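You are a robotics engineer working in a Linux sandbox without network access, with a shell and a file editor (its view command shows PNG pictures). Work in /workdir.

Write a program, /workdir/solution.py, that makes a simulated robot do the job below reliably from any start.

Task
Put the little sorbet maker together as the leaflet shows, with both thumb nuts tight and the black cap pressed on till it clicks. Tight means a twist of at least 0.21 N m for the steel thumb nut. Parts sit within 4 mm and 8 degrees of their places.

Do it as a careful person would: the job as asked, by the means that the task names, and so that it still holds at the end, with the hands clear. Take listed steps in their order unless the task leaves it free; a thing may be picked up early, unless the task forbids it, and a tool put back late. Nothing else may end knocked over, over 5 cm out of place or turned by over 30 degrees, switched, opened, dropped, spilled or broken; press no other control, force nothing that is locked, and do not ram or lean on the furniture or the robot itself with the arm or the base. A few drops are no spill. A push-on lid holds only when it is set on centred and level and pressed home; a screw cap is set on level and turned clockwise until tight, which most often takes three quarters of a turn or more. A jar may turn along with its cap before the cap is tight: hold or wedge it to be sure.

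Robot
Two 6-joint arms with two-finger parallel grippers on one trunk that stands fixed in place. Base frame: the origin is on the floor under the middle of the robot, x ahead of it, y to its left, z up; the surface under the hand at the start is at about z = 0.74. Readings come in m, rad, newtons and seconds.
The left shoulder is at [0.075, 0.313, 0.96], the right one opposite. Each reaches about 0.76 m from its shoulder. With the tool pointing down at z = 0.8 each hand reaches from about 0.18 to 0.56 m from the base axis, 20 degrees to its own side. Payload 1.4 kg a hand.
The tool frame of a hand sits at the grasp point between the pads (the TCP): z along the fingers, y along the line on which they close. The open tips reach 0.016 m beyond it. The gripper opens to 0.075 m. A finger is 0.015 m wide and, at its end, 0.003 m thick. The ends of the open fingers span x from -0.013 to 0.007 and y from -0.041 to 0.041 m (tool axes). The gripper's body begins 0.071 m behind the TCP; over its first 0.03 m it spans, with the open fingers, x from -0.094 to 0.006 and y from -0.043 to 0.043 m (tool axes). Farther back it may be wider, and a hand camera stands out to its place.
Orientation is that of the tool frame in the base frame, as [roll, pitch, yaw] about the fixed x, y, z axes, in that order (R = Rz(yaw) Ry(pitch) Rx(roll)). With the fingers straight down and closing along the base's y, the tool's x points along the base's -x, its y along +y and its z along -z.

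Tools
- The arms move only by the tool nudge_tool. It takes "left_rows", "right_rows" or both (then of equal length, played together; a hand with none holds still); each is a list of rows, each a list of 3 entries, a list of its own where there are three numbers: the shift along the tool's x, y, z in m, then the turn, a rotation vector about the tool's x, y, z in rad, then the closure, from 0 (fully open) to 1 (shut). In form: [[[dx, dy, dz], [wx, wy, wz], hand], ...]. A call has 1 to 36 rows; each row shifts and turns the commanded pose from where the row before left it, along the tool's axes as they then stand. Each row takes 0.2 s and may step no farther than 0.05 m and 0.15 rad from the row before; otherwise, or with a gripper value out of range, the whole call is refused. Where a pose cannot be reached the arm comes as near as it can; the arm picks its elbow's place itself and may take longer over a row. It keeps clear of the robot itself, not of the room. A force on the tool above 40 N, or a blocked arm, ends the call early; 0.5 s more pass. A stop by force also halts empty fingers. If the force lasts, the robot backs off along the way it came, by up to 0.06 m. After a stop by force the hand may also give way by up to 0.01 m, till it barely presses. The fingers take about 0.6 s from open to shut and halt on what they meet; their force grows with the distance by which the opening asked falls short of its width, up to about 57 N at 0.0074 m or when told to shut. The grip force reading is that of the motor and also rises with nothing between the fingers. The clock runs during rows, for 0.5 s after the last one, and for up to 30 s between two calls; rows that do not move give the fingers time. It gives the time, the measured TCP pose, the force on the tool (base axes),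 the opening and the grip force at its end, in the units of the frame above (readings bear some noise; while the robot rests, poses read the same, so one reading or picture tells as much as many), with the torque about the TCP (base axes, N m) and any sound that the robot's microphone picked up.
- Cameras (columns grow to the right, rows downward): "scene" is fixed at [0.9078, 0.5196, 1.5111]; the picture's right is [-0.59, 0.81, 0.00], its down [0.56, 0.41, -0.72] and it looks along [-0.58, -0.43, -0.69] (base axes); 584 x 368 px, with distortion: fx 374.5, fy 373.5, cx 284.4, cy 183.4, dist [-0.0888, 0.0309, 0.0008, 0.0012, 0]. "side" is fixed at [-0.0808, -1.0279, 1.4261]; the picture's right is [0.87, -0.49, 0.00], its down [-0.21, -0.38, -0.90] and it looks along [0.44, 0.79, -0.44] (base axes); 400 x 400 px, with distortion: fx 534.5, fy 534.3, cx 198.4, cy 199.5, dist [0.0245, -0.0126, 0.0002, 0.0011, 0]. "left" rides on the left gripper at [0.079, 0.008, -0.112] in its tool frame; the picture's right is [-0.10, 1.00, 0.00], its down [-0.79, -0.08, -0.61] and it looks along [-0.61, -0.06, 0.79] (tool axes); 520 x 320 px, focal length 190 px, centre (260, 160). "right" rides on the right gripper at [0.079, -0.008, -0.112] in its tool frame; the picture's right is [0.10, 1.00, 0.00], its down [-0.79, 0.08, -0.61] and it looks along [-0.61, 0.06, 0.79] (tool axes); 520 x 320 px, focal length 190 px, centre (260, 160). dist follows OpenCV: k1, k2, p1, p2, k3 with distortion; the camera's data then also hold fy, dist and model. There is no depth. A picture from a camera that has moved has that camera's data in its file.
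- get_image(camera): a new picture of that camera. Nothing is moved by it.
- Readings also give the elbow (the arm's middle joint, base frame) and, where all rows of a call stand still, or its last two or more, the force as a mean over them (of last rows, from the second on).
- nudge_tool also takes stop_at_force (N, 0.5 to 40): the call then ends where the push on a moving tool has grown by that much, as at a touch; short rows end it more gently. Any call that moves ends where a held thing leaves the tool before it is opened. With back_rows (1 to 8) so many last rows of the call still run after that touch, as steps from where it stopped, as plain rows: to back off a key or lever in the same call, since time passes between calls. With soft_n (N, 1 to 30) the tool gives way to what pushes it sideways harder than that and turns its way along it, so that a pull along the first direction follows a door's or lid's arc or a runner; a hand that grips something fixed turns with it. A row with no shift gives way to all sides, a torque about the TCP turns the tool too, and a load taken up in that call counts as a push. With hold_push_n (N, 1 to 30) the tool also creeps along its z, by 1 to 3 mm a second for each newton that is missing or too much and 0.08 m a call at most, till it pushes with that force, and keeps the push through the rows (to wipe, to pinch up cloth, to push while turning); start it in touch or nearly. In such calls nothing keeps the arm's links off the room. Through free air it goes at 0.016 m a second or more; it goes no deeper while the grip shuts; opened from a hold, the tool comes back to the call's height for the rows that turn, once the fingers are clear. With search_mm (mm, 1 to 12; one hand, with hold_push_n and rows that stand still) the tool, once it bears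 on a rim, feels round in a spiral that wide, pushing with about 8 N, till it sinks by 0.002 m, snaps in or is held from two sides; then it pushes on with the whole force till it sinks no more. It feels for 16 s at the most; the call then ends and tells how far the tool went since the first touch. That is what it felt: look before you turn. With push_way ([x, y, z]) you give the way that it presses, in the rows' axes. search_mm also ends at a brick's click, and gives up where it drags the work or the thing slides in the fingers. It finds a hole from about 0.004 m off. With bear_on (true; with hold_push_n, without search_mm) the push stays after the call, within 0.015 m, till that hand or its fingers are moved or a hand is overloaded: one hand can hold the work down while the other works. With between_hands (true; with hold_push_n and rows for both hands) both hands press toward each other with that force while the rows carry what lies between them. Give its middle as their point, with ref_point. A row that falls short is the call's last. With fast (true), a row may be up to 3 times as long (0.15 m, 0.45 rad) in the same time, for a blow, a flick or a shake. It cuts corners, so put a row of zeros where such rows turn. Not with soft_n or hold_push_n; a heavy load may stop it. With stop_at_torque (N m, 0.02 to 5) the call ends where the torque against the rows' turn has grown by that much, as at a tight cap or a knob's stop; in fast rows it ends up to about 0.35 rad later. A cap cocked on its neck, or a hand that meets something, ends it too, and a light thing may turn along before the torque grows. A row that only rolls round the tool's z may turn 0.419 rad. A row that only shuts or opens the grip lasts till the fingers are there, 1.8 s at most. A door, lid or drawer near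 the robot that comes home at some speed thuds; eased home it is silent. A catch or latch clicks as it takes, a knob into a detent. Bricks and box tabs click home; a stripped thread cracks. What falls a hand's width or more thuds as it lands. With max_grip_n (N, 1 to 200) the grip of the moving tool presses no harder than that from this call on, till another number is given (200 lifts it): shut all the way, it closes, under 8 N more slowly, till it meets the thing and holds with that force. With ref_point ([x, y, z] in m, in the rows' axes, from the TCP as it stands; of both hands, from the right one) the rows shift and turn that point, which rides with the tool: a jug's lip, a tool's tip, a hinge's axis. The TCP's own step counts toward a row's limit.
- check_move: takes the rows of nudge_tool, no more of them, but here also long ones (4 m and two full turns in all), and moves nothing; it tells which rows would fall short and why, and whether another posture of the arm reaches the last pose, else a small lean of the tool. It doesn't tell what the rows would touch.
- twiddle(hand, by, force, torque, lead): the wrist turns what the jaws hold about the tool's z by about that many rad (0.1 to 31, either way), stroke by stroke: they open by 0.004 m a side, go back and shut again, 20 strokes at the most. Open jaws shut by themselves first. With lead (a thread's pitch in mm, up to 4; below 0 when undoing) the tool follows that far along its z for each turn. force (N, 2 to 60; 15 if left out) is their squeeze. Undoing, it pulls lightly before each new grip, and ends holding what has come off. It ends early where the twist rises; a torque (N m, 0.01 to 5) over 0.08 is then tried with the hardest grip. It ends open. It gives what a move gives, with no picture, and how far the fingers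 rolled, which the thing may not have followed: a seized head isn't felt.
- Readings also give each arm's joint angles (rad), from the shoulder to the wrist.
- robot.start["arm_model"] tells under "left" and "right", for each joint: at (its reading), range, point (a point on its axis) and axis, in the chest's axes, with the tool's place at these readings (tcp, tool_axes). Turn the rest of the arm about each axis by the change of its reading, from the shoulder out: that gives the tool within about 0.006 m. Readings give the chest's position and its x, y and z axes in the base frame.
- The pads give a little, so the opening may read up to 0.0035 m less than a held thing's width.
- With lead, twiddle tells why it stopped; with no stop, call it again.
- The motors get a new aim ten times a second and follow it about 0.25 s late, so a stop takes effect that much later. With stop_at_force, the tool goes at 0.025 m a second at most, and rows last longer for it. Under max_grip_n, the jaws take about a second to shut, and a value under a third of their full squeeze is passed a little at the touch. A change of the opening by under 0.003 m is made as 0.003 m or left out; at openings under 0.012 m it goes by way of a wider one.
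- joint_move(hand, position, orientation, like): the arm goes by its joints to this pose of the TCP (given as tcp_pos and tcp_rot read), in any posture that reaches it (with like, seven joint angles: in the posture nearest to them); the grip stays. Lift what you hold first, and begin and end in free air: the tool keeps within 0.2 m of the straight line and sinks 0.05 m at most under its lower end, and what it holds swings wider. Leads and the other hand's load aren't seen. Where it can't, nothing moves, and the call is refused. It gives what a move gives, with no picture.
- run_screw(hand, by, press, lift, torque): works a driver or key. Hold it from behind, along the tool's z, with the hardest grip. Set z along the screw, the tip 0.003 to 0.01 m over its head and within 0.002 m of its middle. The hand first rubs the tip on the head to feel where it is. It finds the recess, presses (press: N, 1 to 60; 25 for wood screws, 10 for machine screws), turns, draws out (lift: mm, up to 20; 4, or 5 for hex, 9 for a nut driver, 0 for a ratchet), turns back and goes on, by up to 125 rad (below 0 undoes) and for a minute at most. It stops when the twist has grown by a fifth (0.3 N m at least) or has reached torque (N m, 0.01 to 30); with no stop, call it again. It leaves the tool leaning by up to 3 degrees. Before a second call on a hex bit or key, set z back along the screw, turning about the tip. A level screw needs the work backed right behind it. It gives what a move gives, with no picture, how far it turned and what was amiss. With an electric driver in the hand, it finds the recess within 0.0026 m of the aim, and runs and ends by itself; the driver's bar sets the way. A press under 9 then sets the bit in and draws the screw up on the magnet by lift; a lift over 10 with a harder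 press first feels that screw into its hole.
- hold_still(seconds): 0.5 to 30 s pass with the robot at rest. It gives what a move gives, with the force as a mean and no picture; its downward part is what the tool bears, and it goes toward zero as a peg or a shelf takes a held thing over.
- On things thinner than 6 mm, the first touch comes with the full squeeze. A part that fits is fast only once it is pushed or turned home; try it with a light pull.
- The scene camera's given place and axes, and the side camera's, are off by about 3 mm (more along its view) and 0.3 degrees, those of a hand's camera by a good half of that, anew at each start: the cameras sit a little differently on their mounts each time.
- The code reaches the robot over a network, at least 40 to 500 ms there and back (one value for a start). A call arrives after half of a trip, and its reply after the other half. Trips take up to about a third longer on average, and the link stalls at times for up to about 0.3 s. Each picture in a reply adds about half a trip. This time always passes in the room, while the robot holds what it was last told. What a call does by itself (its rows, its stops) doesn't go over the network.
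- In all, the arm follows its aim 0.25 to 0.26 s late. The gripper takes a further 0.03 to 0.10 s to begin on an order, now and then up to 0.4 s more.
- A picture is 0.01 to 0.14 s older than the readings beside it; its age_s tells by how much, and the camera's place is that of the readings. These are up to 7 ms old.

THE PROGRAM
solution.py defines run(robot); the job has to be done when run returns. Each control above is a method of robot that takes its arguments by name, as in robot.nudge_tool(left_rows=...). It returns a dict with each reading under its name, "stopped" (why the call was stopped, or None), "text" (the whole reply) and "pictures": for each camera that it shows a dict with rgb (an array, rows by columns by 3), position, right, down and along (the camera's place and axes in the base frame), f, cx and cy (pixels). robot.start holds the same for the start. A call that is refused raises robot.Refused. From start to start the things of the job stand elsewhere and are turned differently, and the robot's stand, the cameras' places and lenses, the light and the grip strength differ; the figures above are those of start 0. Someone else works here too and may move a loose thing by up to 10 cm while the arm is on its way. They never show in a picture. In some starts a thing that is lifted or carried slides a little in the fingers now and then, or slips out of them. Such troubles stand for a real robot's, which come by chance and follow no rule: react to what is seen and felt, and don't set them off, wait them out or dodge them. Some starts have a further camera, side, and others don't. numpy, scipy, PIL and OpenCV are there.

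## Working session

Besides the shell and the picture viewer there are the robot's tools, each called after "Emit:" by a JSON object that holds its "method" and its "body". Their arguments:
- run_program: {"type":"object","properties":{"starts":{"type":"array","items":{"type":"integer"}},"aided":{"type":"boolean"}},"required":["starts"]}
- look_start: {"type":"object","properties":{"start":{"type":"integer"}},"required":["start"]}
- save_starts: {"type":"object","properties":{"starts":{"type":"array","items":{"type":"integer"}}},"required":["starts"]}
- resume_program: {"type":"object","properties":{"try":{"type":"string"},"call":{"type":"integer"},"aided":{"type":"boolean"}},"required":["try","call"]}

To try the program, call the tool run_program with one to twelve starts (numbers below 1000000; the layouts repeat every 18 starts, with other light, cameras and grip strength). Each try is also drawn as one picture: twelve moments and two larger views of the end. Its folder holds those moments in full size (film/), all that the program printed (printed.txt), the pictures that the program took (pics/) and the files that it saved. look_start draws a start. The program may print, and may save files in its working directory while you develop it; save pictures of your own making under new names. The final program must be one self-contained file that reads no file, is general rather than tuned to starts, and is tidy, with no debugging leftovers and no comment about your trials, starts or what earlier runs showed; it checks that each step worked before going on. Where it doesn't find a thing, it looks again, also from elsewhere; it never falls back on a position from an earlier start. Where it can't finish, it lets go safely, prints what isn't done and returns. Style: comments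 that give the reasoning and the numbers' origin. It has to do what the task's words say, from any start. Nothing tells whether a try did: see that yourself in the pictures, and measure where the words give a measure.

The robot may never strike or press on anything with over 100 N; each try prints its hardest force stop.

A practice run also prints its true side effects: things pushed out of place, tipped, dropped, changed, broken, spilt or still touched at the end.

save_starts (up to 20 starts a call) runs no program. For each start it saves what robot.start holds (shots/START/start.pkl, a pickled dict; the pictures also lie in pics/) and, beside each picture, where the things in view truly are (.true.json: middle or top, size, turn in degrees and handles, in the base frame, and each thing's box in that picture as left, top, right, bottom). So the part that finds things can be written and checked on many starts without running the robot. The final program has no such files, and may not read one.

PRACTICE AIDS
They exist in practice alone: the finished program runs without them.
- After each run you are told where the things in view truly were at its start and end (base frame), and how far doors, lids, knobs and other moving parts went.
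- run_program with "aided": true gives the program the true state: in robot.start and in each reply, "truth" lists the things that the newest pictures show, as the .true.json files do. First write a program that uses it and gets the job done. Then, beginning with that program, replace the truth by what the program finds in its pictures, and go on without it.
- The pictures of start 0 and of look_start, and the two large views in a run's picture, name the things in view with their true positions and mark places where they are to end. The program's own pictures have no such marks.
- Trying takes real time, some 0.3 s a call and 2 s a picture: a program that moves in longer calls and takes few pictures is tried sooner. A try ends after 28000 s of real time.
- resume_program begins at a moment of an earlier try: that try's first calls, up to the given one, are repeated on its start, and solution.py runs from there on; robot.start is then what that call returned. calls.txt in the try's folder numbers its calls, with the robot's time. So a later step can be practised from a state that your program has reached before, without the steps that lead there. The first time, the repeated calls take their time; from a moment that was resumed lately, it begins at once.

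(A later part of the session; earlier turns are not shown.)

```bash
cd /workdir && sed -n 255,300p runs/041_start153/log.txt | cut -c1-220; echo ------; sed -n 365,420p runs/041_start154/log.txt | cut -c1-220
```

```text
  lifted [-0.1, 0.4, -0.7, 0.7, 8.1, -5.3] 0.0244 [0.1, 0.6, -3.7]
   >> 711.5 stopped in row 6 (left hand): the held thing left the tool; the commanded pose is now the measured one ['heard: thud', 'stopped in row 6 (left hand): the held thing left the tool; the commanded pose is now th
Trouble: the left arm did not get where it was sent (stopped in row 6 (left hand): the held thing left the tool; the commanded pose is now the measured one) t 713.1
  locate nut 0.02 [5.0, -2.3, -174.5, -2.6, -0.6, 6.0] 0 0.7532792743209351
[58]nut left 1.8 width 28.9 pitch 24 24 sweep 0 t 751.2
  sighted nut [-1.7, 0.4, -0.1, -0.1, 0.1, 1.7] 0.7 47
[59]  sighted nut [0.8, -0.1, -0.9, -0.3, 0.1, -0.5] 0.74 75
[60]  sighted nut [0.1, 0.7, -0.7, -0.1, 0.2, 0.0] 0.75 121
[61]   arrive [-1.3, -0.1, 0.0, -4.1, 7.5, -1.6] [1.7, 0.9, -2.9, 8.8, -3.2, 3.1] [0.7, 0.5, -3.6, 2.1, 1.0, 1.0]
  at pick [-0.4, -0.7, -1.2] [0.4, 0.7, 1.2, -2.7, 3.5, -1.2]
  closed [1.7, 0.2, 0.1, 0.1, 1.8, -0.5] 0.0244 56.0
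  lifted [-0.7, 1.2, -1.8, 2.5, 8.3, -3.6] 0.0244 [-0.4, 0.4, -4.4]
  sighted pail [-1.3, -0.0, 0.5, 1.0, 2.6, -4.1] 0.76 351
[62]  observer options 60 [ 0.55 -0.54  1.09  0.24  0.38 -1.57] [-92.0, -186.1, 42.7] 1.2
  sighted pail [-0.7, 0.4, 0.2, -0.7, -1.0, 12.8] 0.84 172
[63]  reconsider [-0.4, 0.4, -1.6, -5.1, -10.1, 1.6] 0.52 [0.5, -0.9, -2.6, -75.7, -66.4, 1.3] 0.76 92
  measured nut [0.1, -0.2, -0.2, -1.5, -1.8, 0.4] 0.76 92 [-98.6, 3.6, 216.6, 94.0, 57.1, 1031.7] SWITCHED
  measured pail [-0.0, -0.4, -0.3, -1.0, 0.5, -0.3] 0.71 703 ([319.6, -34.1, 738.8], 1.1, [0.3, -0.6, -1.0, 4.5, -2.3, 6.1]) 
  measured can [-0.0, -0.4, -0.3, -0.9, 0.5, -0.3] 0.69 18 [0.5, -0.1, 15.0, -0.1, -0.1, -1841.4] 
  measured dasher [-0.2, -0.1, -0.4, -1.4, 0.3, -1.8] 0.38 18 [-0.1, 0.3, 18.4, 0.4, 0.3, 6.6] 
  measured lid [0.0, -2.1, -0.6, -0.5, 0.5, -0.3] 0.69 112 [0.4, 0.5, 143.7, 0.3, -0.6, -3141.0] 
  measured bridge [-0.2, -0.1, -0.3, -1.2, 1.0, -1.5] 0.79 315 [0.0, 0.5, 172.0, 0.4, -0.4, -9.3] 
  measured nut [0.0, -0.2, -0.3, -1.0, 0.5, 1.7] 0.61 45 [98.0, 0.2, 184.1, 0.0, 0.0, -293.9] 
[64]Trouble: the left arm cannot reach where it has to go t 793.4
  set down [344.6, 140.0, 748.0] 180 0
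  sighted nut [-1.3, -2.6, -0.4, 0.0, 0.0, -3.1] 0.71 72
[65]nut right 2.2 width 28.9 pitch 18 18 sweep 0 t 816.3
  sighted nut [1.7, 0.2, -0.1, 0.2, -0.1, -8.5] 0.78 73
[66]  sighted pail [2.0, 0.0, 0.2, 3.0, -1.1, -0.3] 0.52 125
[67]  sighted nut [-0.5, 0.1, -0.0, 0.2, -0.3, -1.3] 0.78 73
[68]  sighted nut [0.1, 0.0, -0.1, 0.4, -0.4, -0.6] 0.8 145
[69]   arrive [0.1, 0.7, 1.6, 1.2, -1.3, 3.8] [0.6, -1.2, -3.9, 2.9, 0.5, -3.2] [-0.4, 2.2, -6.1, 2.9, -0.4, 0.5]
  at pick [-0.2, -1.5, -2.0] [-0.0, 0.6, 0.4, 0.1, -0.8, -1.2]
  closed [0.4, -0.9, -0.6, 1.6, 4.6, -1.0] 0.0244 56.0
  lifted [-1.1, -1.7, -5.4, -7.7, 3.6, -0.8] 0.0244 [-0.6, -0.5, -2.7]
  sighted pail [-1.1, 0.9, -0.4, -0.7, 1.3, -9.6] 0.71 379
[70]  observer options 60 [-0.86 -0.2   0.65  0.48  0.21 -1.28] [-255.7, 99.2, 75.1] 1.6
  sighted pail [-0.6, -0.5, 0.3, -1.4, 1.2, 0.7] 0.74 205
[71]  reconsider [-0.5, -0.6, 0.1, 0.3, 1.3, -2.3] 0.73 [-0.9, -0.9, 0.5, -1.2, 2.5, -2.6] 0.73 75
  measured nut [-0.3, -0.4, -0.0, 0.1, 0.2, -0.8] 0.73 74 [-98.6, 0.5, 218.3, -1.9, -3.8, 519.7] 
  measured pail [0.1, 0.4, -0.5, 0.5, 0.6, 0.9] 0.75 504 ([320.0, -33.3, 738.4], 0.8, [-0.7, 0.3, -0.6, 1.5, -2.9, -0.4]) 
  measured can [0.0, 0.6, -0.5, 0.4, 0.6, 0.9] 0.76 41 [0.7, -0.4, 15.0, 0.0, 0.2, -1841.4] 
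  measured dasher [-0.3, 0.6, -0.7, 0.3, 0.1, -4.2] 0.64 133 [0.1, 0.4, 18.4, 0.1, 0.5, 3.0] 
  measured lid [-0.0, -1.3, -0.7, 0.4, 0.4, 0.9] 0.66 147 [0.6, 0.4, 143.8, -0.4, 0.0, -3141.0] 
  measured bridge [0.1, 0.4, -0.5, 0.2, 0.9, 8.1] 0.81 354 [-0.2, 0.4, 172.0, 0.4, -0.2, -0.9] 
  measured nut [0.3, 0.3, -0.6, 0.5, 0.6, 16.2] 0.85 130 [97.9, 0.1, 183.9, 0.0, 0.1, -280.6] 
------
  measured pail [-0.1, -0.1, 0.0, 0.5, 0.9, -1.0] 0.67 337 ([409.5, -148.0, 738.6], 1.0, [-1.3, -0.5, -1.4, -2.8, -3.4, 3.6]) 
  measured can [-0.1, -0.0, 0.0, 0.4, 0.9, -1.0] 0.74 17 [0.0, -0.7, 15.0, -0.0, 0.1, -516.3] 
  measured dasher [0.2, -0.3, -0.1, 0.9, 1.2, -2.5] 0.46 102 [0.6, -0.7, 18.4, 0.4, -0.3, 37.4] 
  measured lid [-0.5, 0.1, -0.1, 0.3, 0.6, -1.0] 0.7 113 [0.3, -1.2, 143.9, -0.3, -0.5, -3136.1] 
  measured bridge [0.4, -0.3, 0.1, 0.6, 1.1, 2.2] 0.63 250 [0.7, -0.8, 172.1, 0.3, -0.0, 6.1] 
  measured nut [0.2, -0.1, -0.0, 0.5, 0.9, -1.0] 0.67 66 [98.3, 0.0, 183.9, -0.0, 0.1, 47.6] 
  measured nut [-0.1, -0.2, 0.0, 0.5, 0.8, -0.6] 0.48 14 [-98.0, -0.2, 184.0, -0.0, 0.0, 2840.1] 
[77]  reconsider [-0.1, -0.3, 0.2, 0.0, -1.6, -11.6] 0.3 [-2.0, -5.7, -11.9, -102.0, 51.5, -7.6] 0.39 391
  measured crank [-0.2, -1.0, 0.0, 1.4, 2.7, -13.2] 0.39 392 [-5.9, 2.2, 213.4, 64.7, 28.6, 1529.5] SWITCHED
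  measured pail [-0.0, -0.0, 0.0, -0.2, -0.1, -1.8] 0.69 325 ([409.5, -148.0, 738.7], 0.8, [-1.3, -0.5, -1.4, -2.8, -3.4, 3.6]) 
  measured can [-0.0, -0.0, 0.0, -0.2, -0.1, -1.8] 0.74 17 [0.0, -0.7, 15.0, -0.0, 0.1, -516.3] 
  measured dasher [-0.0, -0.1, 0.1, -0.1, -0.2, -1.7] 0.56 77 [0.6, -0.7, 18.4, 0.3, -0.3, 37.6] 
  measured lid [-0.0, -0.0, 0.0, -0.2, -0.2, -1.8] 0.7 113 [0.3, -1.2, 143.9, -0.3, -0.5, -3136.1] 
  measured bridge [-0.0, -0.0, 0.0, -0.2, -0.2, -1.6] 0.69 228 [0.7, -0.8, 172.1, 0.3, 0.0, 6.4] 
  measured nut [0.2, -0.1, 0.0, -0.2, -0.1, -1.3] 0.77 89 [98.3, -0.0, 183.9, 0.0, 0.1, 48.1] 
  measured nut [-0.2, 0.0, 0.1, -0.2, -0.1, -1.9] 0.45 14 [-98.0, -0.2, 184.0, -0.0, 0.0, 2840.1] 
[78]  reconsider [-0.2, -0.8, 0.0, -2.4, -0.7, -20.7] 0.42 [-0.3, -1.2, -0.0, -10.1, 1.8, -21.1] 0.42 392
  measured crank [-0.1, -0.4, -0.0, -2.9, 1.4, -3.8] 0.4 393 [-6.4, 2.3, 213.5, 67.9, 30.2, 1525.9] 
  measured pail [0.1, 0.1, -0.1, 0.0, -0.1, -0.3] 0.69 325 ([409.5, -147.9, 738.6], 0.8, [-1.3, -0.5, -1.4, -2.8, -3.4, 3.6]) 
  measured can [0.1, 0.1, -0.1, 0.0, -0.1, -0.3] 0.74 17 [0.0, -0.7, 15.0, -0.0, 0.1, -516.3] 
  measured dasher [0.1, 0.1, -0.1, 0.1, -0.1, -0.2] 0.56 77 [0.6, -0.7, 18.4, 0.3, -0.4, 37.6] 
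  measured lid [0.1, 0.1, -0.1, 0.0, -0.1, -0.3] 0.7 113 [0.3, -1.2, 143.9, -0.4, -0.6, -3136.1] 
  measured bridge [0.1, 0.1, -0.1, 0.0, -0.1, -0.4] 0.69 225 [0.7, -0.8, 172.1, 0.3, -0.0, 6.3] 
  measured nut [0.1, 0.1, -0.1, 0.0, -0.1, -0.4] 0.77 90 [98.3, -0.0, 183.9, 0.0, 0.1, 48.0] 
  measured nut [0.0, 0.1, -0.1, 0.0, -0.1, -0.3] 0.44 14 [-98.0, -0.2, 184.0, -0.0, 0.0, 2840.1] 
[79]  reconsider [-0.1, -0.5, -0.1, -2.7, -1.3, -22.6] 0.44 [-0.1, -0.5, -0.1, -2.7, -1.3, -22.6] 0.44 392
Trouble: the crank has slid too far in the fingers t 1054.1
  set down [376.2, 166.3, 749.9] -135 9
  sighted crank [2.1, -1.3, -1.1, -6.8, -8.5, -127.0] 0.65 241
[80]crank right 3.2 width 24.0 pitch 21 12 sweep 0 t 1079.7
  sighted crank [1.6, -0.4, -0.1, 3.1, 8.1, 10.1] 0.76 105
[81]  sighted crank [0.2, -0.6, 0.0, -5.3, 1.4, -1.8] 0.74 159
[82]  sighted crank [0.0, 0.1, 0.0, 1.6, -0.3, -0.1] 0.75 265
[83]   arrive [-0.2, 0.3, -2.4, -2.2, -1.4, -0.3] [1.5, 4.4, 0.8, -4.0, -2.9, 0.9] [1.0, -1.2, 2.0, -3.8, -0.8, -1.1]
  at pick [1.5, -1.5, -1.5] [-1.7, -1.0, -4.0, -7.9, 2.1, 8.3]
  closed [-2.5, -0.6, -3.0, -1.5, -5.3, 7.7] 0.0236 50.4
  lifted [-1.8, -0.1, -5.6, -5.9, 3.8, 7.6] 0.0236 [-1.1, -2.2, -3.2]
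  sighted pail [-0.7, -0.1, -0.1, -2.2, 0.8, -5.8] 0.74 306
[84]  observer options 60 [-0.38  0.52  0.09  0.14 -0.97 -1.41] [-49.5, 200.0, 121.8] 1.3
  sighted pail [-0.4, 0.1, -0.3, -1.8, 1.5, 1.1] 0.71 302
[85]  reconsider [-1.2, 0.1, -0.5, 3.4, 2.9, 2.1] 0.54 [-1.4, 0.1, -0.5, 4.2, -3.8, 1.2] 0.63 274
  measured crank [-0.0, 0.0, 0.1, 1.0, -0.1, 0.3] 0.63 274 [-1.0, 1.1, 232.4, -9.6, -2.5, 1569.0] SWITCHED
  measured pail [-0.1, -0.0, 0.2, -0.3, 1.4, 0.6] 0.71 786 ([408.6, -147.6, 738.4], 1.4, [-1.8, 0.3, -0.6, -1.4, -4.8, -2.0]) 
  measured can [-0.3, -0.1, 0.2, -0.3, 1.2, 0.6] 0.77 40 [-0.1, -0.5, 15.0, -0.2, -0.1, -516.3] 
  measured dasher [0.1, 0.2, 0.1, -0.6, 1.6, 0.8] 0.56 43 [1.0, -0.6, 18.4, 0.2, 0.3, 39.1] 
  measured lid [-0.5, 0.2, 0.2, -0.4, 1.2, 0.7] 0.71 144 [0.1, -1.2, 144.0, -0.1, -0.4, -3136.1] 
  measured bridge [0.4, -0.1, 0.2, -0.3, 1.7, 2.5] 0.71 321 [0.7, -0.7, 172.0, 0.2, 0.0, 4.8] 
  measured nut [0.2, -0.0, 0.2, -0.3, 1.5, 3.5] 0.8 117 [98.2, -0.1, 184.0, 0.1, 0.0, 50.5] 
  measured nut [0.0, -0.1, 0.3, -0.3, 1.3, 10.4] 0.7 99 [-98.1, -0.0, 184.0, -0.0, 0.1, 2849.5] 
[86]  reconsider [-0.1, 0.0, 0.0, 0.3, -0.1, -0.3] 0.63 [-0.1, 0.0, 0.0, 0.3, -0.1, -0.3] 0.63 274
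  measured crank [-0.0, -0.0, 0.0, -0.1, 0.0, 0.0] 0.62 274 [-1.0, 1.1, 232.4, -9.6, -2.5, 1568.9] 
  measured pail [-0.0, -0.0, 0.0, -0.0, 0.0, 0.1] 0.71 787 ([408.6, -147.6, 738.4], 1.5, [-1.8, 0.3, -0.6, -1.4, -4.8, -2.0]) 
  measured can [-0.0, -0.0, 0.0, -0.0, 0.0, 0.1] 0.77 40 [-0.1, -0.5, 15.0, -0.2, -0.1, -516.3] 
  measured dasher [-0.0, -0.0, 0.0, -0.0, 0.0, 0.1] 0.57 43 [1.0, -0.6, 18.4, 0.2, 0.3, 39.1] 
  measured lid [-0.0, 0.0, 0.0, -0.0, 0.0, 0.1] 0.71 144 [0.1, -1.2, 143.9, -0.2, -0.4, -3136.1] 
  measured bridge [-0.0, -0.0, 0.0, -0.0, 0.0, -0.0] 0.71 321 [0.7, -0.7, 172.0, 0.2, 0.0, 4.7] 
```

```bash
cd /workdir && cat src/k_job.py
```

```text
# ----------------------------------------------------------------------------
# The job.
# ----------------------------------------------------------------------------
def fmt(v, k=1e3): return np.round(np.asarray(v) * k, 1).tolist()  #dbg
def record(*args): pass  #dbg


class Step:
    """How a part goes in (lengths in mm).

    It comes to rest with its origin at x and height in the pail's frame, and has play there. On the way down it
    passes entries: what it meets, at which height of that, and the play there if it is so little that it needs care.
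    """

    def __init__(self, text, shape, mass, height, play, entries, x=0, yaw=0.0):
        self.text, self.shape, self.mass, self.height, self.play = text, shape, mass, height * MM, play * MM
        self.entries = [(target, level * MM, room * MM) for target, level, room in entries]
        # It comes from 20 mm over its first entry, and over the pail's rim.
        self.top = (max(FLOOR[entries[0][0]] + entries[0][1], 145) + 20) * MM
        # All the right ways to sit; round parts and the nuts may come at any heading.
        self.keyed, self.pinned = shape in (DASHER, BRIDGE, CRANK), shape in (NUT, CAP)
        self.seats = upright(np.array([x, 0, height]) * MM, yaw) @ symmetries(PAIL if self.keyed else CAN)
        # The points of the part that have to be in line, in its own frame.
        self.probes = np.array([[x, 0, 0] for x in ((-STUD_X, STUD_X) if shape is BRIDGE else (0,))]) * MM


# A nut drops till its foot is at THREAD and then sinks by PITCH a turn, down to the bridge (mm).
THREAD, PITCH, BRIDGE_TOP = 191.5, 1.25, 184
# The leaflet's order. The masses are from how far the arm sags, the plays from the shapes.
FLOOR = {PAIL: 0, CAN: 15, DASHER: 18.5, CRANK: BRIDGE_TOP}
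STEPS = [Step("the can in the pail's ring", CAN, 0.28, FLOOR[CAN], 1.3, [(PAIL, 31, 1.3)]),
         Step("the dasher in the can", DASHER, 0.15, FLOOR[DASHER], 5, [(CAN, 135, 0)]),
         Step("the lid on the can", LID, 0.16, 144, 2.5,
              [(DASHER, 190, 0), (DASHER, 179, 0), (DASHER, 159, 0), (CAN, 136, 1.5)]),
         Step("the bridge on the studs", BRIDGE, 0.42, 172, 0.9,
              [(DASHER, 196, 0), (DASHER, 185, 0), (PAIL, STUD_TOP, 0.9), (DASHER, 165, 0)]),
         Step("the first nut tight", NUT, 0.05, THREAD, 0.2, [(PAIL, STUD_TOP, 0.6)], x=STUD_X),
         Step("the second nut tight", NUT, 0.05, THREAD, 0.2, [(PAIL, STUD_TOP, 0.6)], x=-STUD_X),
         Step("the crank on the shaft", CRANK, 0.1, BRIDGE_TOP, 2.5, [(DASHER, 196, 1.0), (DASHER, 185, 0)], yaw=90 * DEG),
         Step("the cap pressed on", CAP, 0.01, 205, 2.5, [(CRANK, 30, 0.8)])]
HOVER = 4.5 * MM
HUB = 9 * MM        # the crank sags on its square, so only the middle of its hub tells where the shaft is


class Fitting:
    """A held part on its way to its seat."""

    def __init__(self, scene, move, step):
        self.scene, self.arm, self.step, self.pail = scene, move.arm, step, scene.part(PAIL)
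        hand = inv(self.pail.pose) @ move.goal @ move.hand
        self.seat = min(step.seats, key=lambda seat: norm(difference(seat, hand @ self.arm.grip)))

    def at(self, shape, height):
        """The part's pose when its origin is at this height of the pail or of a thing in it."""
        target, pivot = self.scene.part(shape), HUB if shape is CRANK else height
        pose = self.pail.pose @ self.seat
        pose[:3, 3] = apply(target.pose, np.r_[self.seat[:2, 3], pivot]) + (height - pivot) * EZ
        if self.step.shape is CRANK:
            pose = pose @ spin(2, wrap(heading(target.pose) - heading(pose), 90 * DEG))
        return pose

    def hand(self, shape, height):
        return self.at(shape, height) @ inv(self.arm.grip)

    def above(self, shape, height):
        """How far the part's highest probe is above that."""
        probes = self.step.probes
        return (apply(self.arm.pose @ self.arm.grip, probes) - apply(self.at(shape, height), probes))[:, 2].max()

    def trim(self, shape, height, tolerance):
        """Set the wrist so that the shoulder alone will lower the probes onto an entry.

        A joint that moves stops anywhere within some mrad, but one at rest stays put. So only the joints that
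        have to are moved, again and again till the readings agree.
        """
        arm, probes = self.arm, self.step.probes
        joints, wanted = np.arange(3, 4 + len(probes)), apply(self.at(shape, height), probes)
        for _ in range(9):
            now = apply(arm.pose @ arm.grip, probes)
            J = np.array([jacobian(arm.frames, point)[:3] for point in now])
            over, lever = (now - wanted)[:, 2], J[:, 2, 1].mean()
            miss = (now - J[..., 1] * over.mean() / lever - wanted)[:, :2]
            print('    trim', fmt(miss), fmt(over))  #dbg
            levers = J[:, :2, joints].reshape(-1, len(joints))
            change = np.zeros(6)
            change[joints] = np.linalg.lstsq(levers, -miss.ravel(), rcond=None)[0]
            change[joints] *= np.abs(change[joints]) * np.abs(levers).max(0) > 0.4 * tolerance
            if norm(miss).max() < tolerance or not change.any():
                return
            change = np.clip(change, -0.04, 0.04)
            run_up = np.sign(change) * np.maximum(np.abs(change), 0.016)
            # The part must not come to lie on the entry meanwhile.
            lowest = (over + J[:, 2] @ change).min()
            change[1] = (HOVER - lowest) / lever * (lowest < 0.002)
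            arm.freeze()
            arm.run([arm.goal + change - run_up * share for share in (1, 1, 0.7, 0.4, 0.15, 0)])
            arm.bias += 0.2 * np.clip(arm.goal - arm.q, -0.01, 0.01) * (run_up != 0)

    def dip(self, shape, height):
        """Lower the part past an entry by the shoulder alone, which is about level with it; tells if it went in."""
        arm = self.arm
        arm.freeze()
        for drop in (self.above(shape, height) + 0.006, 0.004):
            turn = -drop / jacobian(arm.frames, (arm.pose @ arm.grip)[:3, 3])[2, 1]
            arm.run(np.linspace(arm.goal, arm.goal + turn * np.eye(6)[1], 5)[1:])
            print('  dip', shape.name, fmt(height), fmt(apply(arm.pose @ arm.grip, self.step.probes) - apply(self.at(shape, height), self.step.probes)), fmt(arm.force, 1))  #dbg
            # Friction holds a free part back by up to 3 mm; one that is stuck stays about level with the entry.
            if not -0.004 < self.above(shape, height) < -0.001:
                break
        return self.above(shape, height) < -0.0035

    def sink(self, shape, height):
        """Lower the part straight past an entry; tells if it went in."""
        for depth in (0.006, 0.009):
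            self.arm.run(self.arm.straight(self.hand(shape, height - depth), 0.004))
            print('  sink', shape.name, fmt(height), fmt(self.above(shape, height)))  #dbg
            if not -0.004 < self.above(shape, height) < -0.001:
                break
        return self.above(shape, height) < -0.0035

    def rub(self, shape, height):
        """Rub the part on an entry in a widening spiral, so that it drops in where it is nearly in line."""
        arm = self.arm
        # The arm gives 5 mm a newton sideways, so the part's own spiral is some millimetres narrower.
        rows = np.arange(1, 61)
        radius = np.interp(rows, [0, 6, 54, 60], [0, 0.002, 0.008, 0])
        # The crank also has to find the square of the shaft, which may have turned under the lid.
        twist = (0.4 * np.sin(0.21 * rows) if self.step.shape is CRANK else 0.02 * np.sin(0.47 * rows)) * np.minimum(radius / 0.004, 1)
        # Circling rolls the dasher round in the bridge, so the second half goes the other way.
        angle = 0.8 * np.abs(rows - 34)
        circles = shift(radius[:, None] * np.c_[np.cos(angle), np.sin(angle), 0 * rows])
        path = arm.within_reach(circles @ self.at(shape, height) @ spin(2, twist) @ inv(arm.grip), arm.play)
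        arm.run(path, np.outer(ramp(len(path), 3) * 2.5, -EZ))
        print('  rubbed', fmt(difference(arm.pose @ arm.grip, self.at(shape, height))))  #dbg

    def feel_for(self, shape, height):
        self.rub(shape, height)
        return self.sink(shape, height)

    def lower(self):
        """Lower the part, which is past all entries, onto its seat; tells if it got there."""
        height = self.step.height
        self.arm.run(self.arm.straight(self.hand(PAIL, height - 0.003), 0.004))
        print('  seat', fmt(difference(self.arm.pose @ self.arm.grip, self.at(PAIL, height))), fmt(self.arm.force, 1))  #dbg
        # The hand's readings may be off by up to 5 mm; a part that is farther from its seat has gone down beside it.
        beside = norm(difference(self.arm.pose @ self.arm.grip, self.at(PAIL, height))[:2]) > self.step.play + 0.006
        return self.above(PAIL, height) < 0.0035 and not beside

    def on_pin(self):
        """Whether a nut or the cap is on its pin.

        The fingers hide too much of it to tell that by its height. But off the pin it follows a tug of 9 mm to
        either side more than half of the way, and on it only by its play.
        """
        arm, places = self.arm, []
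        self.lower()
        arm.freeze()
        T = shift(0, 0, 2.5 * MM) @ arm.target
        for side in (1, -1):
            arm.run(arm.straight(T @ shift(0, 0.009 * side, 0), 0.004))
            places.append((inv(T) @ arm.pose @ arm.grip)[1, 3])
        arm.run(arm.straight(T, 0.004))
        print('  tug', fmt(places), fmt(self.above(PAIL, self.step.height)))  #dbg
        return places[0] - places[1] < 0.0045 + self.step.play


class Strokes:
    """A hand round a nut on its stud. Angles count clockwise from the start of the hand's sweep."""
    GRIP = 32       # N; the fingers then slip round the nut at about 0.5 N m, before the pail would turn

    def __init__(self, move, doubt):
        self.move, self.arm, self.nut = move, move.arm, move.body
        self.doubt = doubt              # by how many turns the nut may be nearer to the bridge than counted
        self.hold = shift(-self.nut.position) @ self.nut.pose @ move.hand
        self.flats = move.sweep / 2 + np.arctan2(move.hand[1, 1], move.hand[0, 1])    # where the pads lie on flats
        self.offset = np.zeros(3)       # makes up for where the hand comes to rest between strokes
        self.loose = [0.1]              # torque readings while the nut runs freely; they are mostly the joints' friction

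    @property
    def angle(self):
        return self.move.sweep / 2 - heading(self.arm.pose @ inv(self.hold))

    @property
    def to_go(self):
        """How many turns the nut is still above the bridge."""
        return (self.nut.expected[2, 3] / MM - BRIDGE_TOP) / PITCH

    def hand(self, angle):
        return shift(self.nut.position + self.offset) @ spin(2, self.move.sweep / 2 - angle) @ self.hold

    def arc(self, end, pace):
        """The joint path round the nut; each gear takes up its play in the direction in which it is going."""
        hands = self.hand(np.linspace(self.angle, end, 2 + int(abs(end - self.angle) / pace)))
        return self.arm.within_reach(hands, np.clip(np.gradient(self.arm.solve(hands), axis=0) / 0.002, -1, 1))

    def count(self, turned):
        change = upright([0, 0, -PITCH * MM * min(turned / (2 * np.pi), self.to_go)], -turned)
        self.flats, self.nut.pose, self.nut.expected = self.flats + turned, self.nut.pose @ change, self.nut.expected @ change

    def regrip(self):
        """Open the fingers, turn back and close them on the first flats; a loose nut lines up with them."""
        arm, first = self.arm, max((self.flats + 20 * DEG) % FLAT - 20 * DEG, 0)
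        for start in np.minimum((first + np.array([0, 45, 30, 15]) * DEG) % FLAT, self.move.sweep):
            back = self.arc(start, 0.14)
            stopped = arm.play_rows(arm.finger_rows(self.move.opening) + arm.rows([*back, back[-1]]) + arm.finger_rows(0),
                                    max_grip_n=self.GRIP)
            miss = difference(self.hand(start), arm.pose)[:3] - self.offset
            print('   regrip', round(start / DEG), round(self.angle / DEG), fmt(miss), fmt(self.offset), arm.opening)  #dbg
            if stopped or not 0.022 < arm.opening < 0.031:
                self.nut.lost = True
                raise Trouble(f"the fingers closed to {arm.opening / MM:.0f} mm on a nut")
            # Along the closing line it is the nut that centres the hand.
            self.offset = np.clip(self.offset + 0.5 * (miss - miss @ arm.pose[:3, 1] * arm.pose[:3, 1]), -0.005, 0.005)
            if arm.opening < ON_FLATS:
                self.count(wrap(self.angle - self.flats, FLAT))
                return

    def turn(self, end):
        """Turn the nut on to this angle; tells if it is then tight. In its first turn it is pressed on with 2 N."""
        arm, path, start, opening = self.arm, self.arc(end, 0.11), self.angle, self.arm.opening
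        first = self.to_go > (THREAD - BRIDGE_TOP) / PITCH - 0.9
        stopped = arm.follow(path, np.outer(ramp(len(path), 2) * 2 * first, -EZ))
        self.count(self.angle - start)
        print('   turn', round(start / DEG), round(self.angle / DEG), 'to go %.2f' % self.to_go, 'off', fmt(difference(arm.pose, self.hand(self.angle))[:3] + self.offset), 'tq', fmt(arm.torque), 'open', arm.opening, arm.reply[arm.side + '_grasp_force'])  #dbg
        if stopped or arm.opening < 0.022:
            raise Trouble(f"the hand has come off a nut ({stopped})")
        # The torque reads true only at rest, and scatters by 0.05 N m even then; so it has to show well over the
        # 0.21 N m that is asked. A nut that prises the fingers apart has twice that.
        twist, prised = arm.torque[2] - np.median(self.loose), arm.opening > opening + 0.8 * MM
        if prised:
            self.doubt = np.inf
        elif twist < 0.15:
            self.loose.append(arm.torque[2])
        return twist > (0.2 if prised else 0.32)

    def run(self):
        """Run the nut down its 6 turns in whole strokes; where it may be about to seat, go on by 10 degrees at a time."""
        end = stroke_within(self.move.sweep)
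        for _ in range(int((self.to_go + 3) * 2 * np.pi / end) + 3):
            self.regrip()
            stops = np.arange(end, self.angle + 4 * DEG, -10 * DEG)[::-1]
            free = (stops < self.angle + (self.to_go - self.doubt) * 2 * np.pi).sum()
            if any(self.turn(stop) for stop in stops[max(free - 1, 0):]):
                return
        raise Trouble("a nut does not get tight")


def overturned(body):
    """Whether a part lies so that no single move of the hand can stand it up."""
    return tilt(body.pose) > (60 if body.shape is BRIDGE else 120) * DEG


class Job(Scene):
    def __init__(self, robot):
        super().__init__(robot)
        self.seated = {}    # for each step, the part that is in its place
        self.begun = set()  # the steps whose nut has been turned
        self.taken = None   # how the part lay that was taken last
< truncated lines 260-493 >
...HOVER), 0.012 * EZ)
            return fitting.sink(shape, height) or fitting.feel_for(shape, height)
        for _ in range(2):
            self.arrive(arm, fitting.hand(shape, height + HOVER), 0.012 * EZ)
            self.measure_held(arm)
            fitting.trim(shape, height, 0.5 * play)
            went_in = fitting.dip(shape, height) or fitting.feel_for(shape, height)
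            if fitting.on_pin() if fitting.step.pinned else went_in:
                return True
        return False

    def seat(self, fitting):
        """Bring the held part through all entries onto its seat; tells if that worked."""
        if not all(self.enter(fitting, *entry) for entry in fitting.step.entries):
            return False
        if fitting.lower() or fitting.step.pinned:
            return True
        # It may only seem to be high, having slid in the fingers; or it may need a wiggle.
        self.measure_held(fitting.arm)
        if fitting.above(PAIL, fitting.step.height) > 0.0035:
            fitting.rub(PAIL, fitting.step.height)
        return fitting.lower()

    def place(self, move, step):
        """Carry the held part over its place, lower it into it, let go and check it."""
        arm, fitting = move.arm, Fitting(self, move, step)
        self.park(self.other(arm))
        self.approach(arm, arm.reach(fitting.hand(PAIL, step.top)), fitting.pail)
        self.go(arm, arm.reach(fitting.hand(PAIL, step.top)))
        arm.resync()
        for _ in range(2):
            self.bring_observer(fitting)
            self.measure_held(arm)
            if self.seat(fitting):
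                return self.check_seat(fitting, self.release(arm, move.width + SLACK))
            self.lift(arm, fitting.hand(PAIL, step.top))
        raise Trouble(f"the {step.shape.name} does not go in")

    def screw(self, step):
        """Run a nut down its stud and tighten it."""
        nut = self.seated[step]
        move = plan_strokes(self.arms, self.full_room, nut, nut.base.pose @ shift(*nut.expected[:2, 3], BRIDGE_TOP * MM))
        if not move.arm:
            raise DeadEnd("neither hand can turn a nut")
        self.reach_for(move)
        # After a trouble the count may rest on the nut's height in pictures, which is up to 3 turns off.
        arm, strokes = move.arm, Strokes(move, 3 if step in self.begun else 0.15)
        self.begun.add(step)
        strokes.run()
        arm.freeze()
        arm.play_rows(arm.rows([arm.goal] * 2) + arm.finger_rows(move.opening))
        arm.run(strokes.arc(move.sweep / 2, 0.14))
        arm.withdraw(hover_height(nut, arm.target) * EZ)
        if strokes.to_go > 2.5:
            nut.lost = True
            raise Trouble("a nut is tight before it is down")
        nut.expected[2, 3] = BRIDGE_TOP * MM

    def snapped(self):
        return any(word in sound for arm in self.arms for sound in arm.sounds for word in ("snap", "click"))

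    def press(self, cap):
        """Push the cap down with shut fingers, harder and harder, till it snaps on."""
        move = plan_press(self.arms, self.full_room, cap)
        if not move.arm:
            raise DeadEnd("neither hand can press on the cap")
        self.reach_for(move)
        arm, force, stopped = move.arm, 0, None
        arm.run(arm.straight(shift(0, 0, -0.006) @ arm.target, 0.002))
        arm.freeze()
        arm.load, touch = np.r_[fingertip(arm.pose), 0], arm.pose
        print('  touch', fmt(apply(arm.pose, arm.load[:3]) - apply(cap.pose, CAP.high * EZ)), round(move.force, 1))  #dbg
        # The force grows slowly to what the arm can keep up; a stiffer cap then gets one short shove.
        for forces in [*np.linspace(0, move.force, 33)[1:].reshape(8, 4), [HARDEST_PRESS]]:
            # The arm's flex shifts the readings by 0.45 mm a newton; more than that is a slip.
            if stopped or self.snapped() or norm(difference(arm.pose, touch)[:3]) > (6 + 0.5 * force) * MM:
                break
            stopped, force = arm.follow([arm.goal] * len(forces), np.outer(forces, -EZ)), forces[-1]
            print('  press', round(force), fmt(difference(arm.pose, touch)), fmt(arm.force, 1), (inverse(arm.side, arm.aim) - arm.q).round(3))  #dbg
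        if not stopped:
            arm.run([arm.goal] * 6, np.outer(force * np.linspace(0.8, 0, 6), -EZ))
        arm.withdraw(LIFT * EZ)
        if not self.snapped():
            cap.lost = True
            raise Trouble("the cap has not clicked")

    def square_up(self):
        """Tells if the crank is still square to the bridge after the work on the cap; if not, turns it back."""
        pail, crank = self.part(PAIL), self.part(CRANK)
        arm = min(self.arms, key=lambda arm: norm(arm.pose[:3, 3] - crank.position))
        self.park(self.other(arm))
        views = self.lookouts(arm, apply(crank.pose, CRANK.middle), self.room(arm), 40)
        for view in best_views(views, crank, self.but(crank), 1):
            self.travel(arm, view.q)
        views = [self.look(arm)]
        self.sighted(views, pail)

        def turned(angle):
            return shift(crank.position) @ spin(2, angle) @ shift(-crank.position) @ crank.pose

        crank.pose, _ = search(views, CRANK, turned(np.arange(-30, 31, 1.5) * DEG), grid([0.002, 0.002, 0], MM), self.but(crank))
        self.sighted(views, crank)
        crank.expected, off = inv(pail.pose) @ crank.pose, wrap(heading(crank.pose) - heading(pail.pose), 90 * DEG)
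        print('  crank off', round(off / DEG, 1))  #dbg
        # At 4 degrees the crank's middle is half of the allowed 4 mm off.
        if abs(off) < 4 * DEG:
            return True
        knob = [pinch for pinch in holds(CRANK) if pinch[0] == 22 * MM]
        move = plan_move(self.arms, self.full_room, crank, knob, LIFT, turned(np.array([-off])), LIFT, 0.0)
        if not move.arm:
            raise DeadEnd("neither hand can turn the crank square")
        self.reach_for(move)
        arm = move.arm
        arm.play_rows(arm.finger_rows(0), max_grip_n=10)
        arm.run(arm.within_reach(turned(np.linspace(0, -off, 6)) @ move.hand, arm.play))
        arm.freeze()
        arm.play_rows(arm.rows([arm.goal]) + arm.finger_rows(move.opening))
        arm.withdraw(hover_height(crank, arm.target) * EZ)
        return False

    # ---- Choosing what to do next ----
    def lift_for(self, body, step):
        """How far a part has to be lifted; one that has caught in the pail must go back past all entries."""
        x, y, z = apply(inv(self.part(PAIL).pose), body.position)
        return max(LIFT, step.top - z) if np.hypot(x, y) < 0.075 or z > 0.1 else LIFT

    def move_to(self, body, step, goals, leeway, rise=LIFT):
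        pinches = holds(body.shape) + (askew_holds(body.shape) if leeway == LAST_RESORT and step.pinned else [])
        return plan_move(self.arms, self.full_room, body, pinches, self.lift_for(body, step), goals, rise, leeway)

    def spots(self, body, lean, count):
        return itertools.islice(free_spots(body.shape, lean, self.part(BENCH), self.but(body)), count)

    def stops(self, body, last):
        """Lists of poses in which to set a part down on its way: standing, or still lying but turned."""
        if last:
            yield from self.spots(body, standing(body.shape), 14)
        if tilt(body.pose) > 10 * DEG:
            # The hand can stand a part up if that tips its top away from the shoulder.
            for poses in self.spots(body, body.pose, 14):
                shoulder = min(SHOULDER.values(), key=lambda shoulder: norm(shoulder - poses[0, :3, 3]))
                toward = unit(poses[:, :2, 2]) @ unit((shoulder - poses[0, :3, 3])[:2]) > np.cos(20 * DEG)
                if toward.any():
                    yield poses[toward]

    def tip_over(self, body, step):
        """A move that tips a part so far that it falls on its next side; failing that, one to a handier spot."""
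        # Over the table the hand can tip by 90 degrees at most; a nut falls from 63 degrees on, the others sooner.
        leans = body.pose @ spin(0, np.array([80, 72, 0] if step.pinned else [50, -50, 35, -35, 0]) * DEG)
        moves = (self.move_to(body, step, poses, TIGHT) for lean in leans for poses in self.spots(body, lean, 4))
        return next((move for move in moves if move.arm), Move())

    def first_move(self, body, step, detours, leeway=0.0):
        """The first move of the best way to the seat with so many stops on the table."""
        if overturned(body):
            return self.tip_over(body, step) if detours == 2 else Move()
        if not detours:
            return self.move_to(body, step, self.part(PAIL).pose @ step.seats, leeway, step.top - step.height)
        best, start, turns = Move(), body.pose, symmetries(body.shape)
        for poses in self.stops(body, last=detours == 1):
            while len(poses) and (move := self.move_to(body, step, poses, leeway)).arm:
                body.pose = move.goal
                cost, body.pose = move.cost + self.first_move(body, step, detours - 1).cost, start
                if cost < best.cost:
                    best = dataclasses.replace(move, cost=cost)
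                # Next, the headings that differ from this one by 30 degrees or more.
                poses = poses[(poses[:, :3, 0] @ (move.goal @ turns)[:, :3, 0].T).max(1) < np.cos(20 * DEG)]
            if best.arm:
                break
        return best

    def move_held(self, arm, goals, rise):
        """The best move to one of the goals with the hold that the arm has."""
        opening, hand = arm.opening + SLACK, inv(arm.grip)
        costs = setting_costs(self.full_room(arm, opening, [arm.held]), hand[None], goals, rise)[0]
        return Move(costs.min(), arm, arm.held, arm.opening, opening, hand, goals[costs.argmin()]) if costs.min() < np.inf else Move()

    def move_aside(self, arm):
        """A move that puts the held part on the table: standing, or else as it lay before, or else as it hangs."""
        leans = standing(arm.held.shape), self.taken, arm.pose @ arm.grip
        moves = (self.move_held(arm, poses, LIFT) for lean in leans for poses in self.spots(arm.held, lean, 30))
        return next((move for move in moves if move.arm), Move())

    def find_lost(self, step):
        """Look for the lost things that are in the way or are needed now; returns the parts at hand for the step."""
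        if step in self.seated and self.seated[step].lost:
            body = self.seated.pop(step)
            self.assembled.remove(body)
            body.base = None
        bodies = [body for body in self.things if body.shape is step.shape and body not in self.assembled]
        for body in self.things:
            if body.lost and (body.shape in TALL or body in bodies and step not in self.seated):
                self.locate(body)
        return bodies

    def advance(self, step, keep_hold):
        """Make one move toward the end of a step; tells if that is reached."""
        bodies = self.find_lost(step)
        for arm in self.arms:
            if arm.held:
                onward = self.move_held(arm, self.part(PAIL).pose @ step.seats, step.top - step.height)
                aside = Move() if keep_hold and onward.arm else self.move_aside(arm)
                if not (aside.arm or onward.arm):
                    raise DeadEnd(f"there is no room to set the {step.shape.name} down")
                self.set_down(aside) if aside.arm else self.place(onward, step)
                return False
        if step in self.seated or any(self.adopt(body, step) for body in bodies):
            if step.shape is NUT:
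                self.screw(step)
            if step.shape is CAP and not self.snapped():
                self.press(self.seated[step])
            return step.shape is not CAP or self.square_up()
        # The part goes straight to its seat if it can, else by way of the table; a tight squeeze comes last.
        for leeway, detours in [*itertools.product((0, TIGHT), range(3)), (LAST_RESORT, 1)]:
            move = min((self.first_move(body, step, detours, leeway) for body in bodies), key=lambda move: move.cost)
            if move.arm:
                break
        else:
            raise DeadEnd(f"no way was found to take the {step.shape.name}")
        self.take(move, step)
        self.set_down(move) if detours else self.place(move, step)
        return False

    def back_off(self):
        """After a trouble: open empty fingers, and raise the hands straight up out of the work."""
        for arm in self.arms:
            if arm.held and arm.opening < EMPTY:
                arm.held.pose = arm.pose @ arm.grip
                arm.held.lost, arm.held, arm.load = True, None, NO_LOAD
            arm.freeze()
            if not arm.held and arm.closure > 0.9:
                arm.play_rows(arm.rows([arm.goal]) + arm.finger_rows(arm.opening + SLACK))
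            room = self.room(arm)
            lowest = apply(arm.pose, room.hand[:, :3])[:, 2].min()
            path = arm.solve(line(arm.target, shift(0, 0, max(self.ceiling() + 0.01 - lowest, 0)) @ arm.target), arm.play)
            arm.follow(list(itertools.takewhile(lambda q: joint_room(q) > 0.02 and room.gap(q)[0] > -0.01, path)))

    def do(self, step):
        """Work at a step till it is done; after a trouble, go on from how things then are."""
        keep_hold, reason = False, f"the {step.shape.name} cannot be held right"
        for arm in self.arms:
            arm.sounds.clear()
        for _ in range(14):
            try:
                if self.advance(step, keep_hold):
                    return
            except Trouble as trouble:
                print("Trouble:", trouble, 't', max(a.reply['t'] for a in self.arms))  #dbg
                # If only the pail has moved, the hold on the part is as good as before.
                reason, keep_hold = trouble, self.part(PAIL).lost
                self.back_off()
        raise DeadEnd(reason)

    def finish(self):
        """Leave the work with the hands empty and clear of it."""
        for arm in sorted(self.arms, key=lambda arm: arm.held is None):
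            with contextlib.suppress(Trouble, self.robot.Refused):
                if arm.held and (move := self.move_aside(arm)).arm:
                    self.set_down(move)
            with contextlib.suppress(Trouble, self.robot.Refused):
                self.park(arm)


def run(robot):
    robot = Recorder(robot)  #dbg
    job, undone = Job(robot), list(STEPS)
    try:
        job.survey()
        checkpoint(job, 'survey')  #dbg
        while undone:
            job.do(undone[0])
            checkpoint(job, f'{8 - len(undone)}{undone[0].shape.name}')  #dbg
            undone.pop(0)
    except Exception as reason:     # whatever ends the work, the hands are to be left empty and clear
        print(_tb.format_exc())  #dbg
        print(f"Stopped: {reason}. Not done: {'; '.join(step.text for step in undone)}.")
    if job.things:
        job.finish()
    final(job)  #dbg
```

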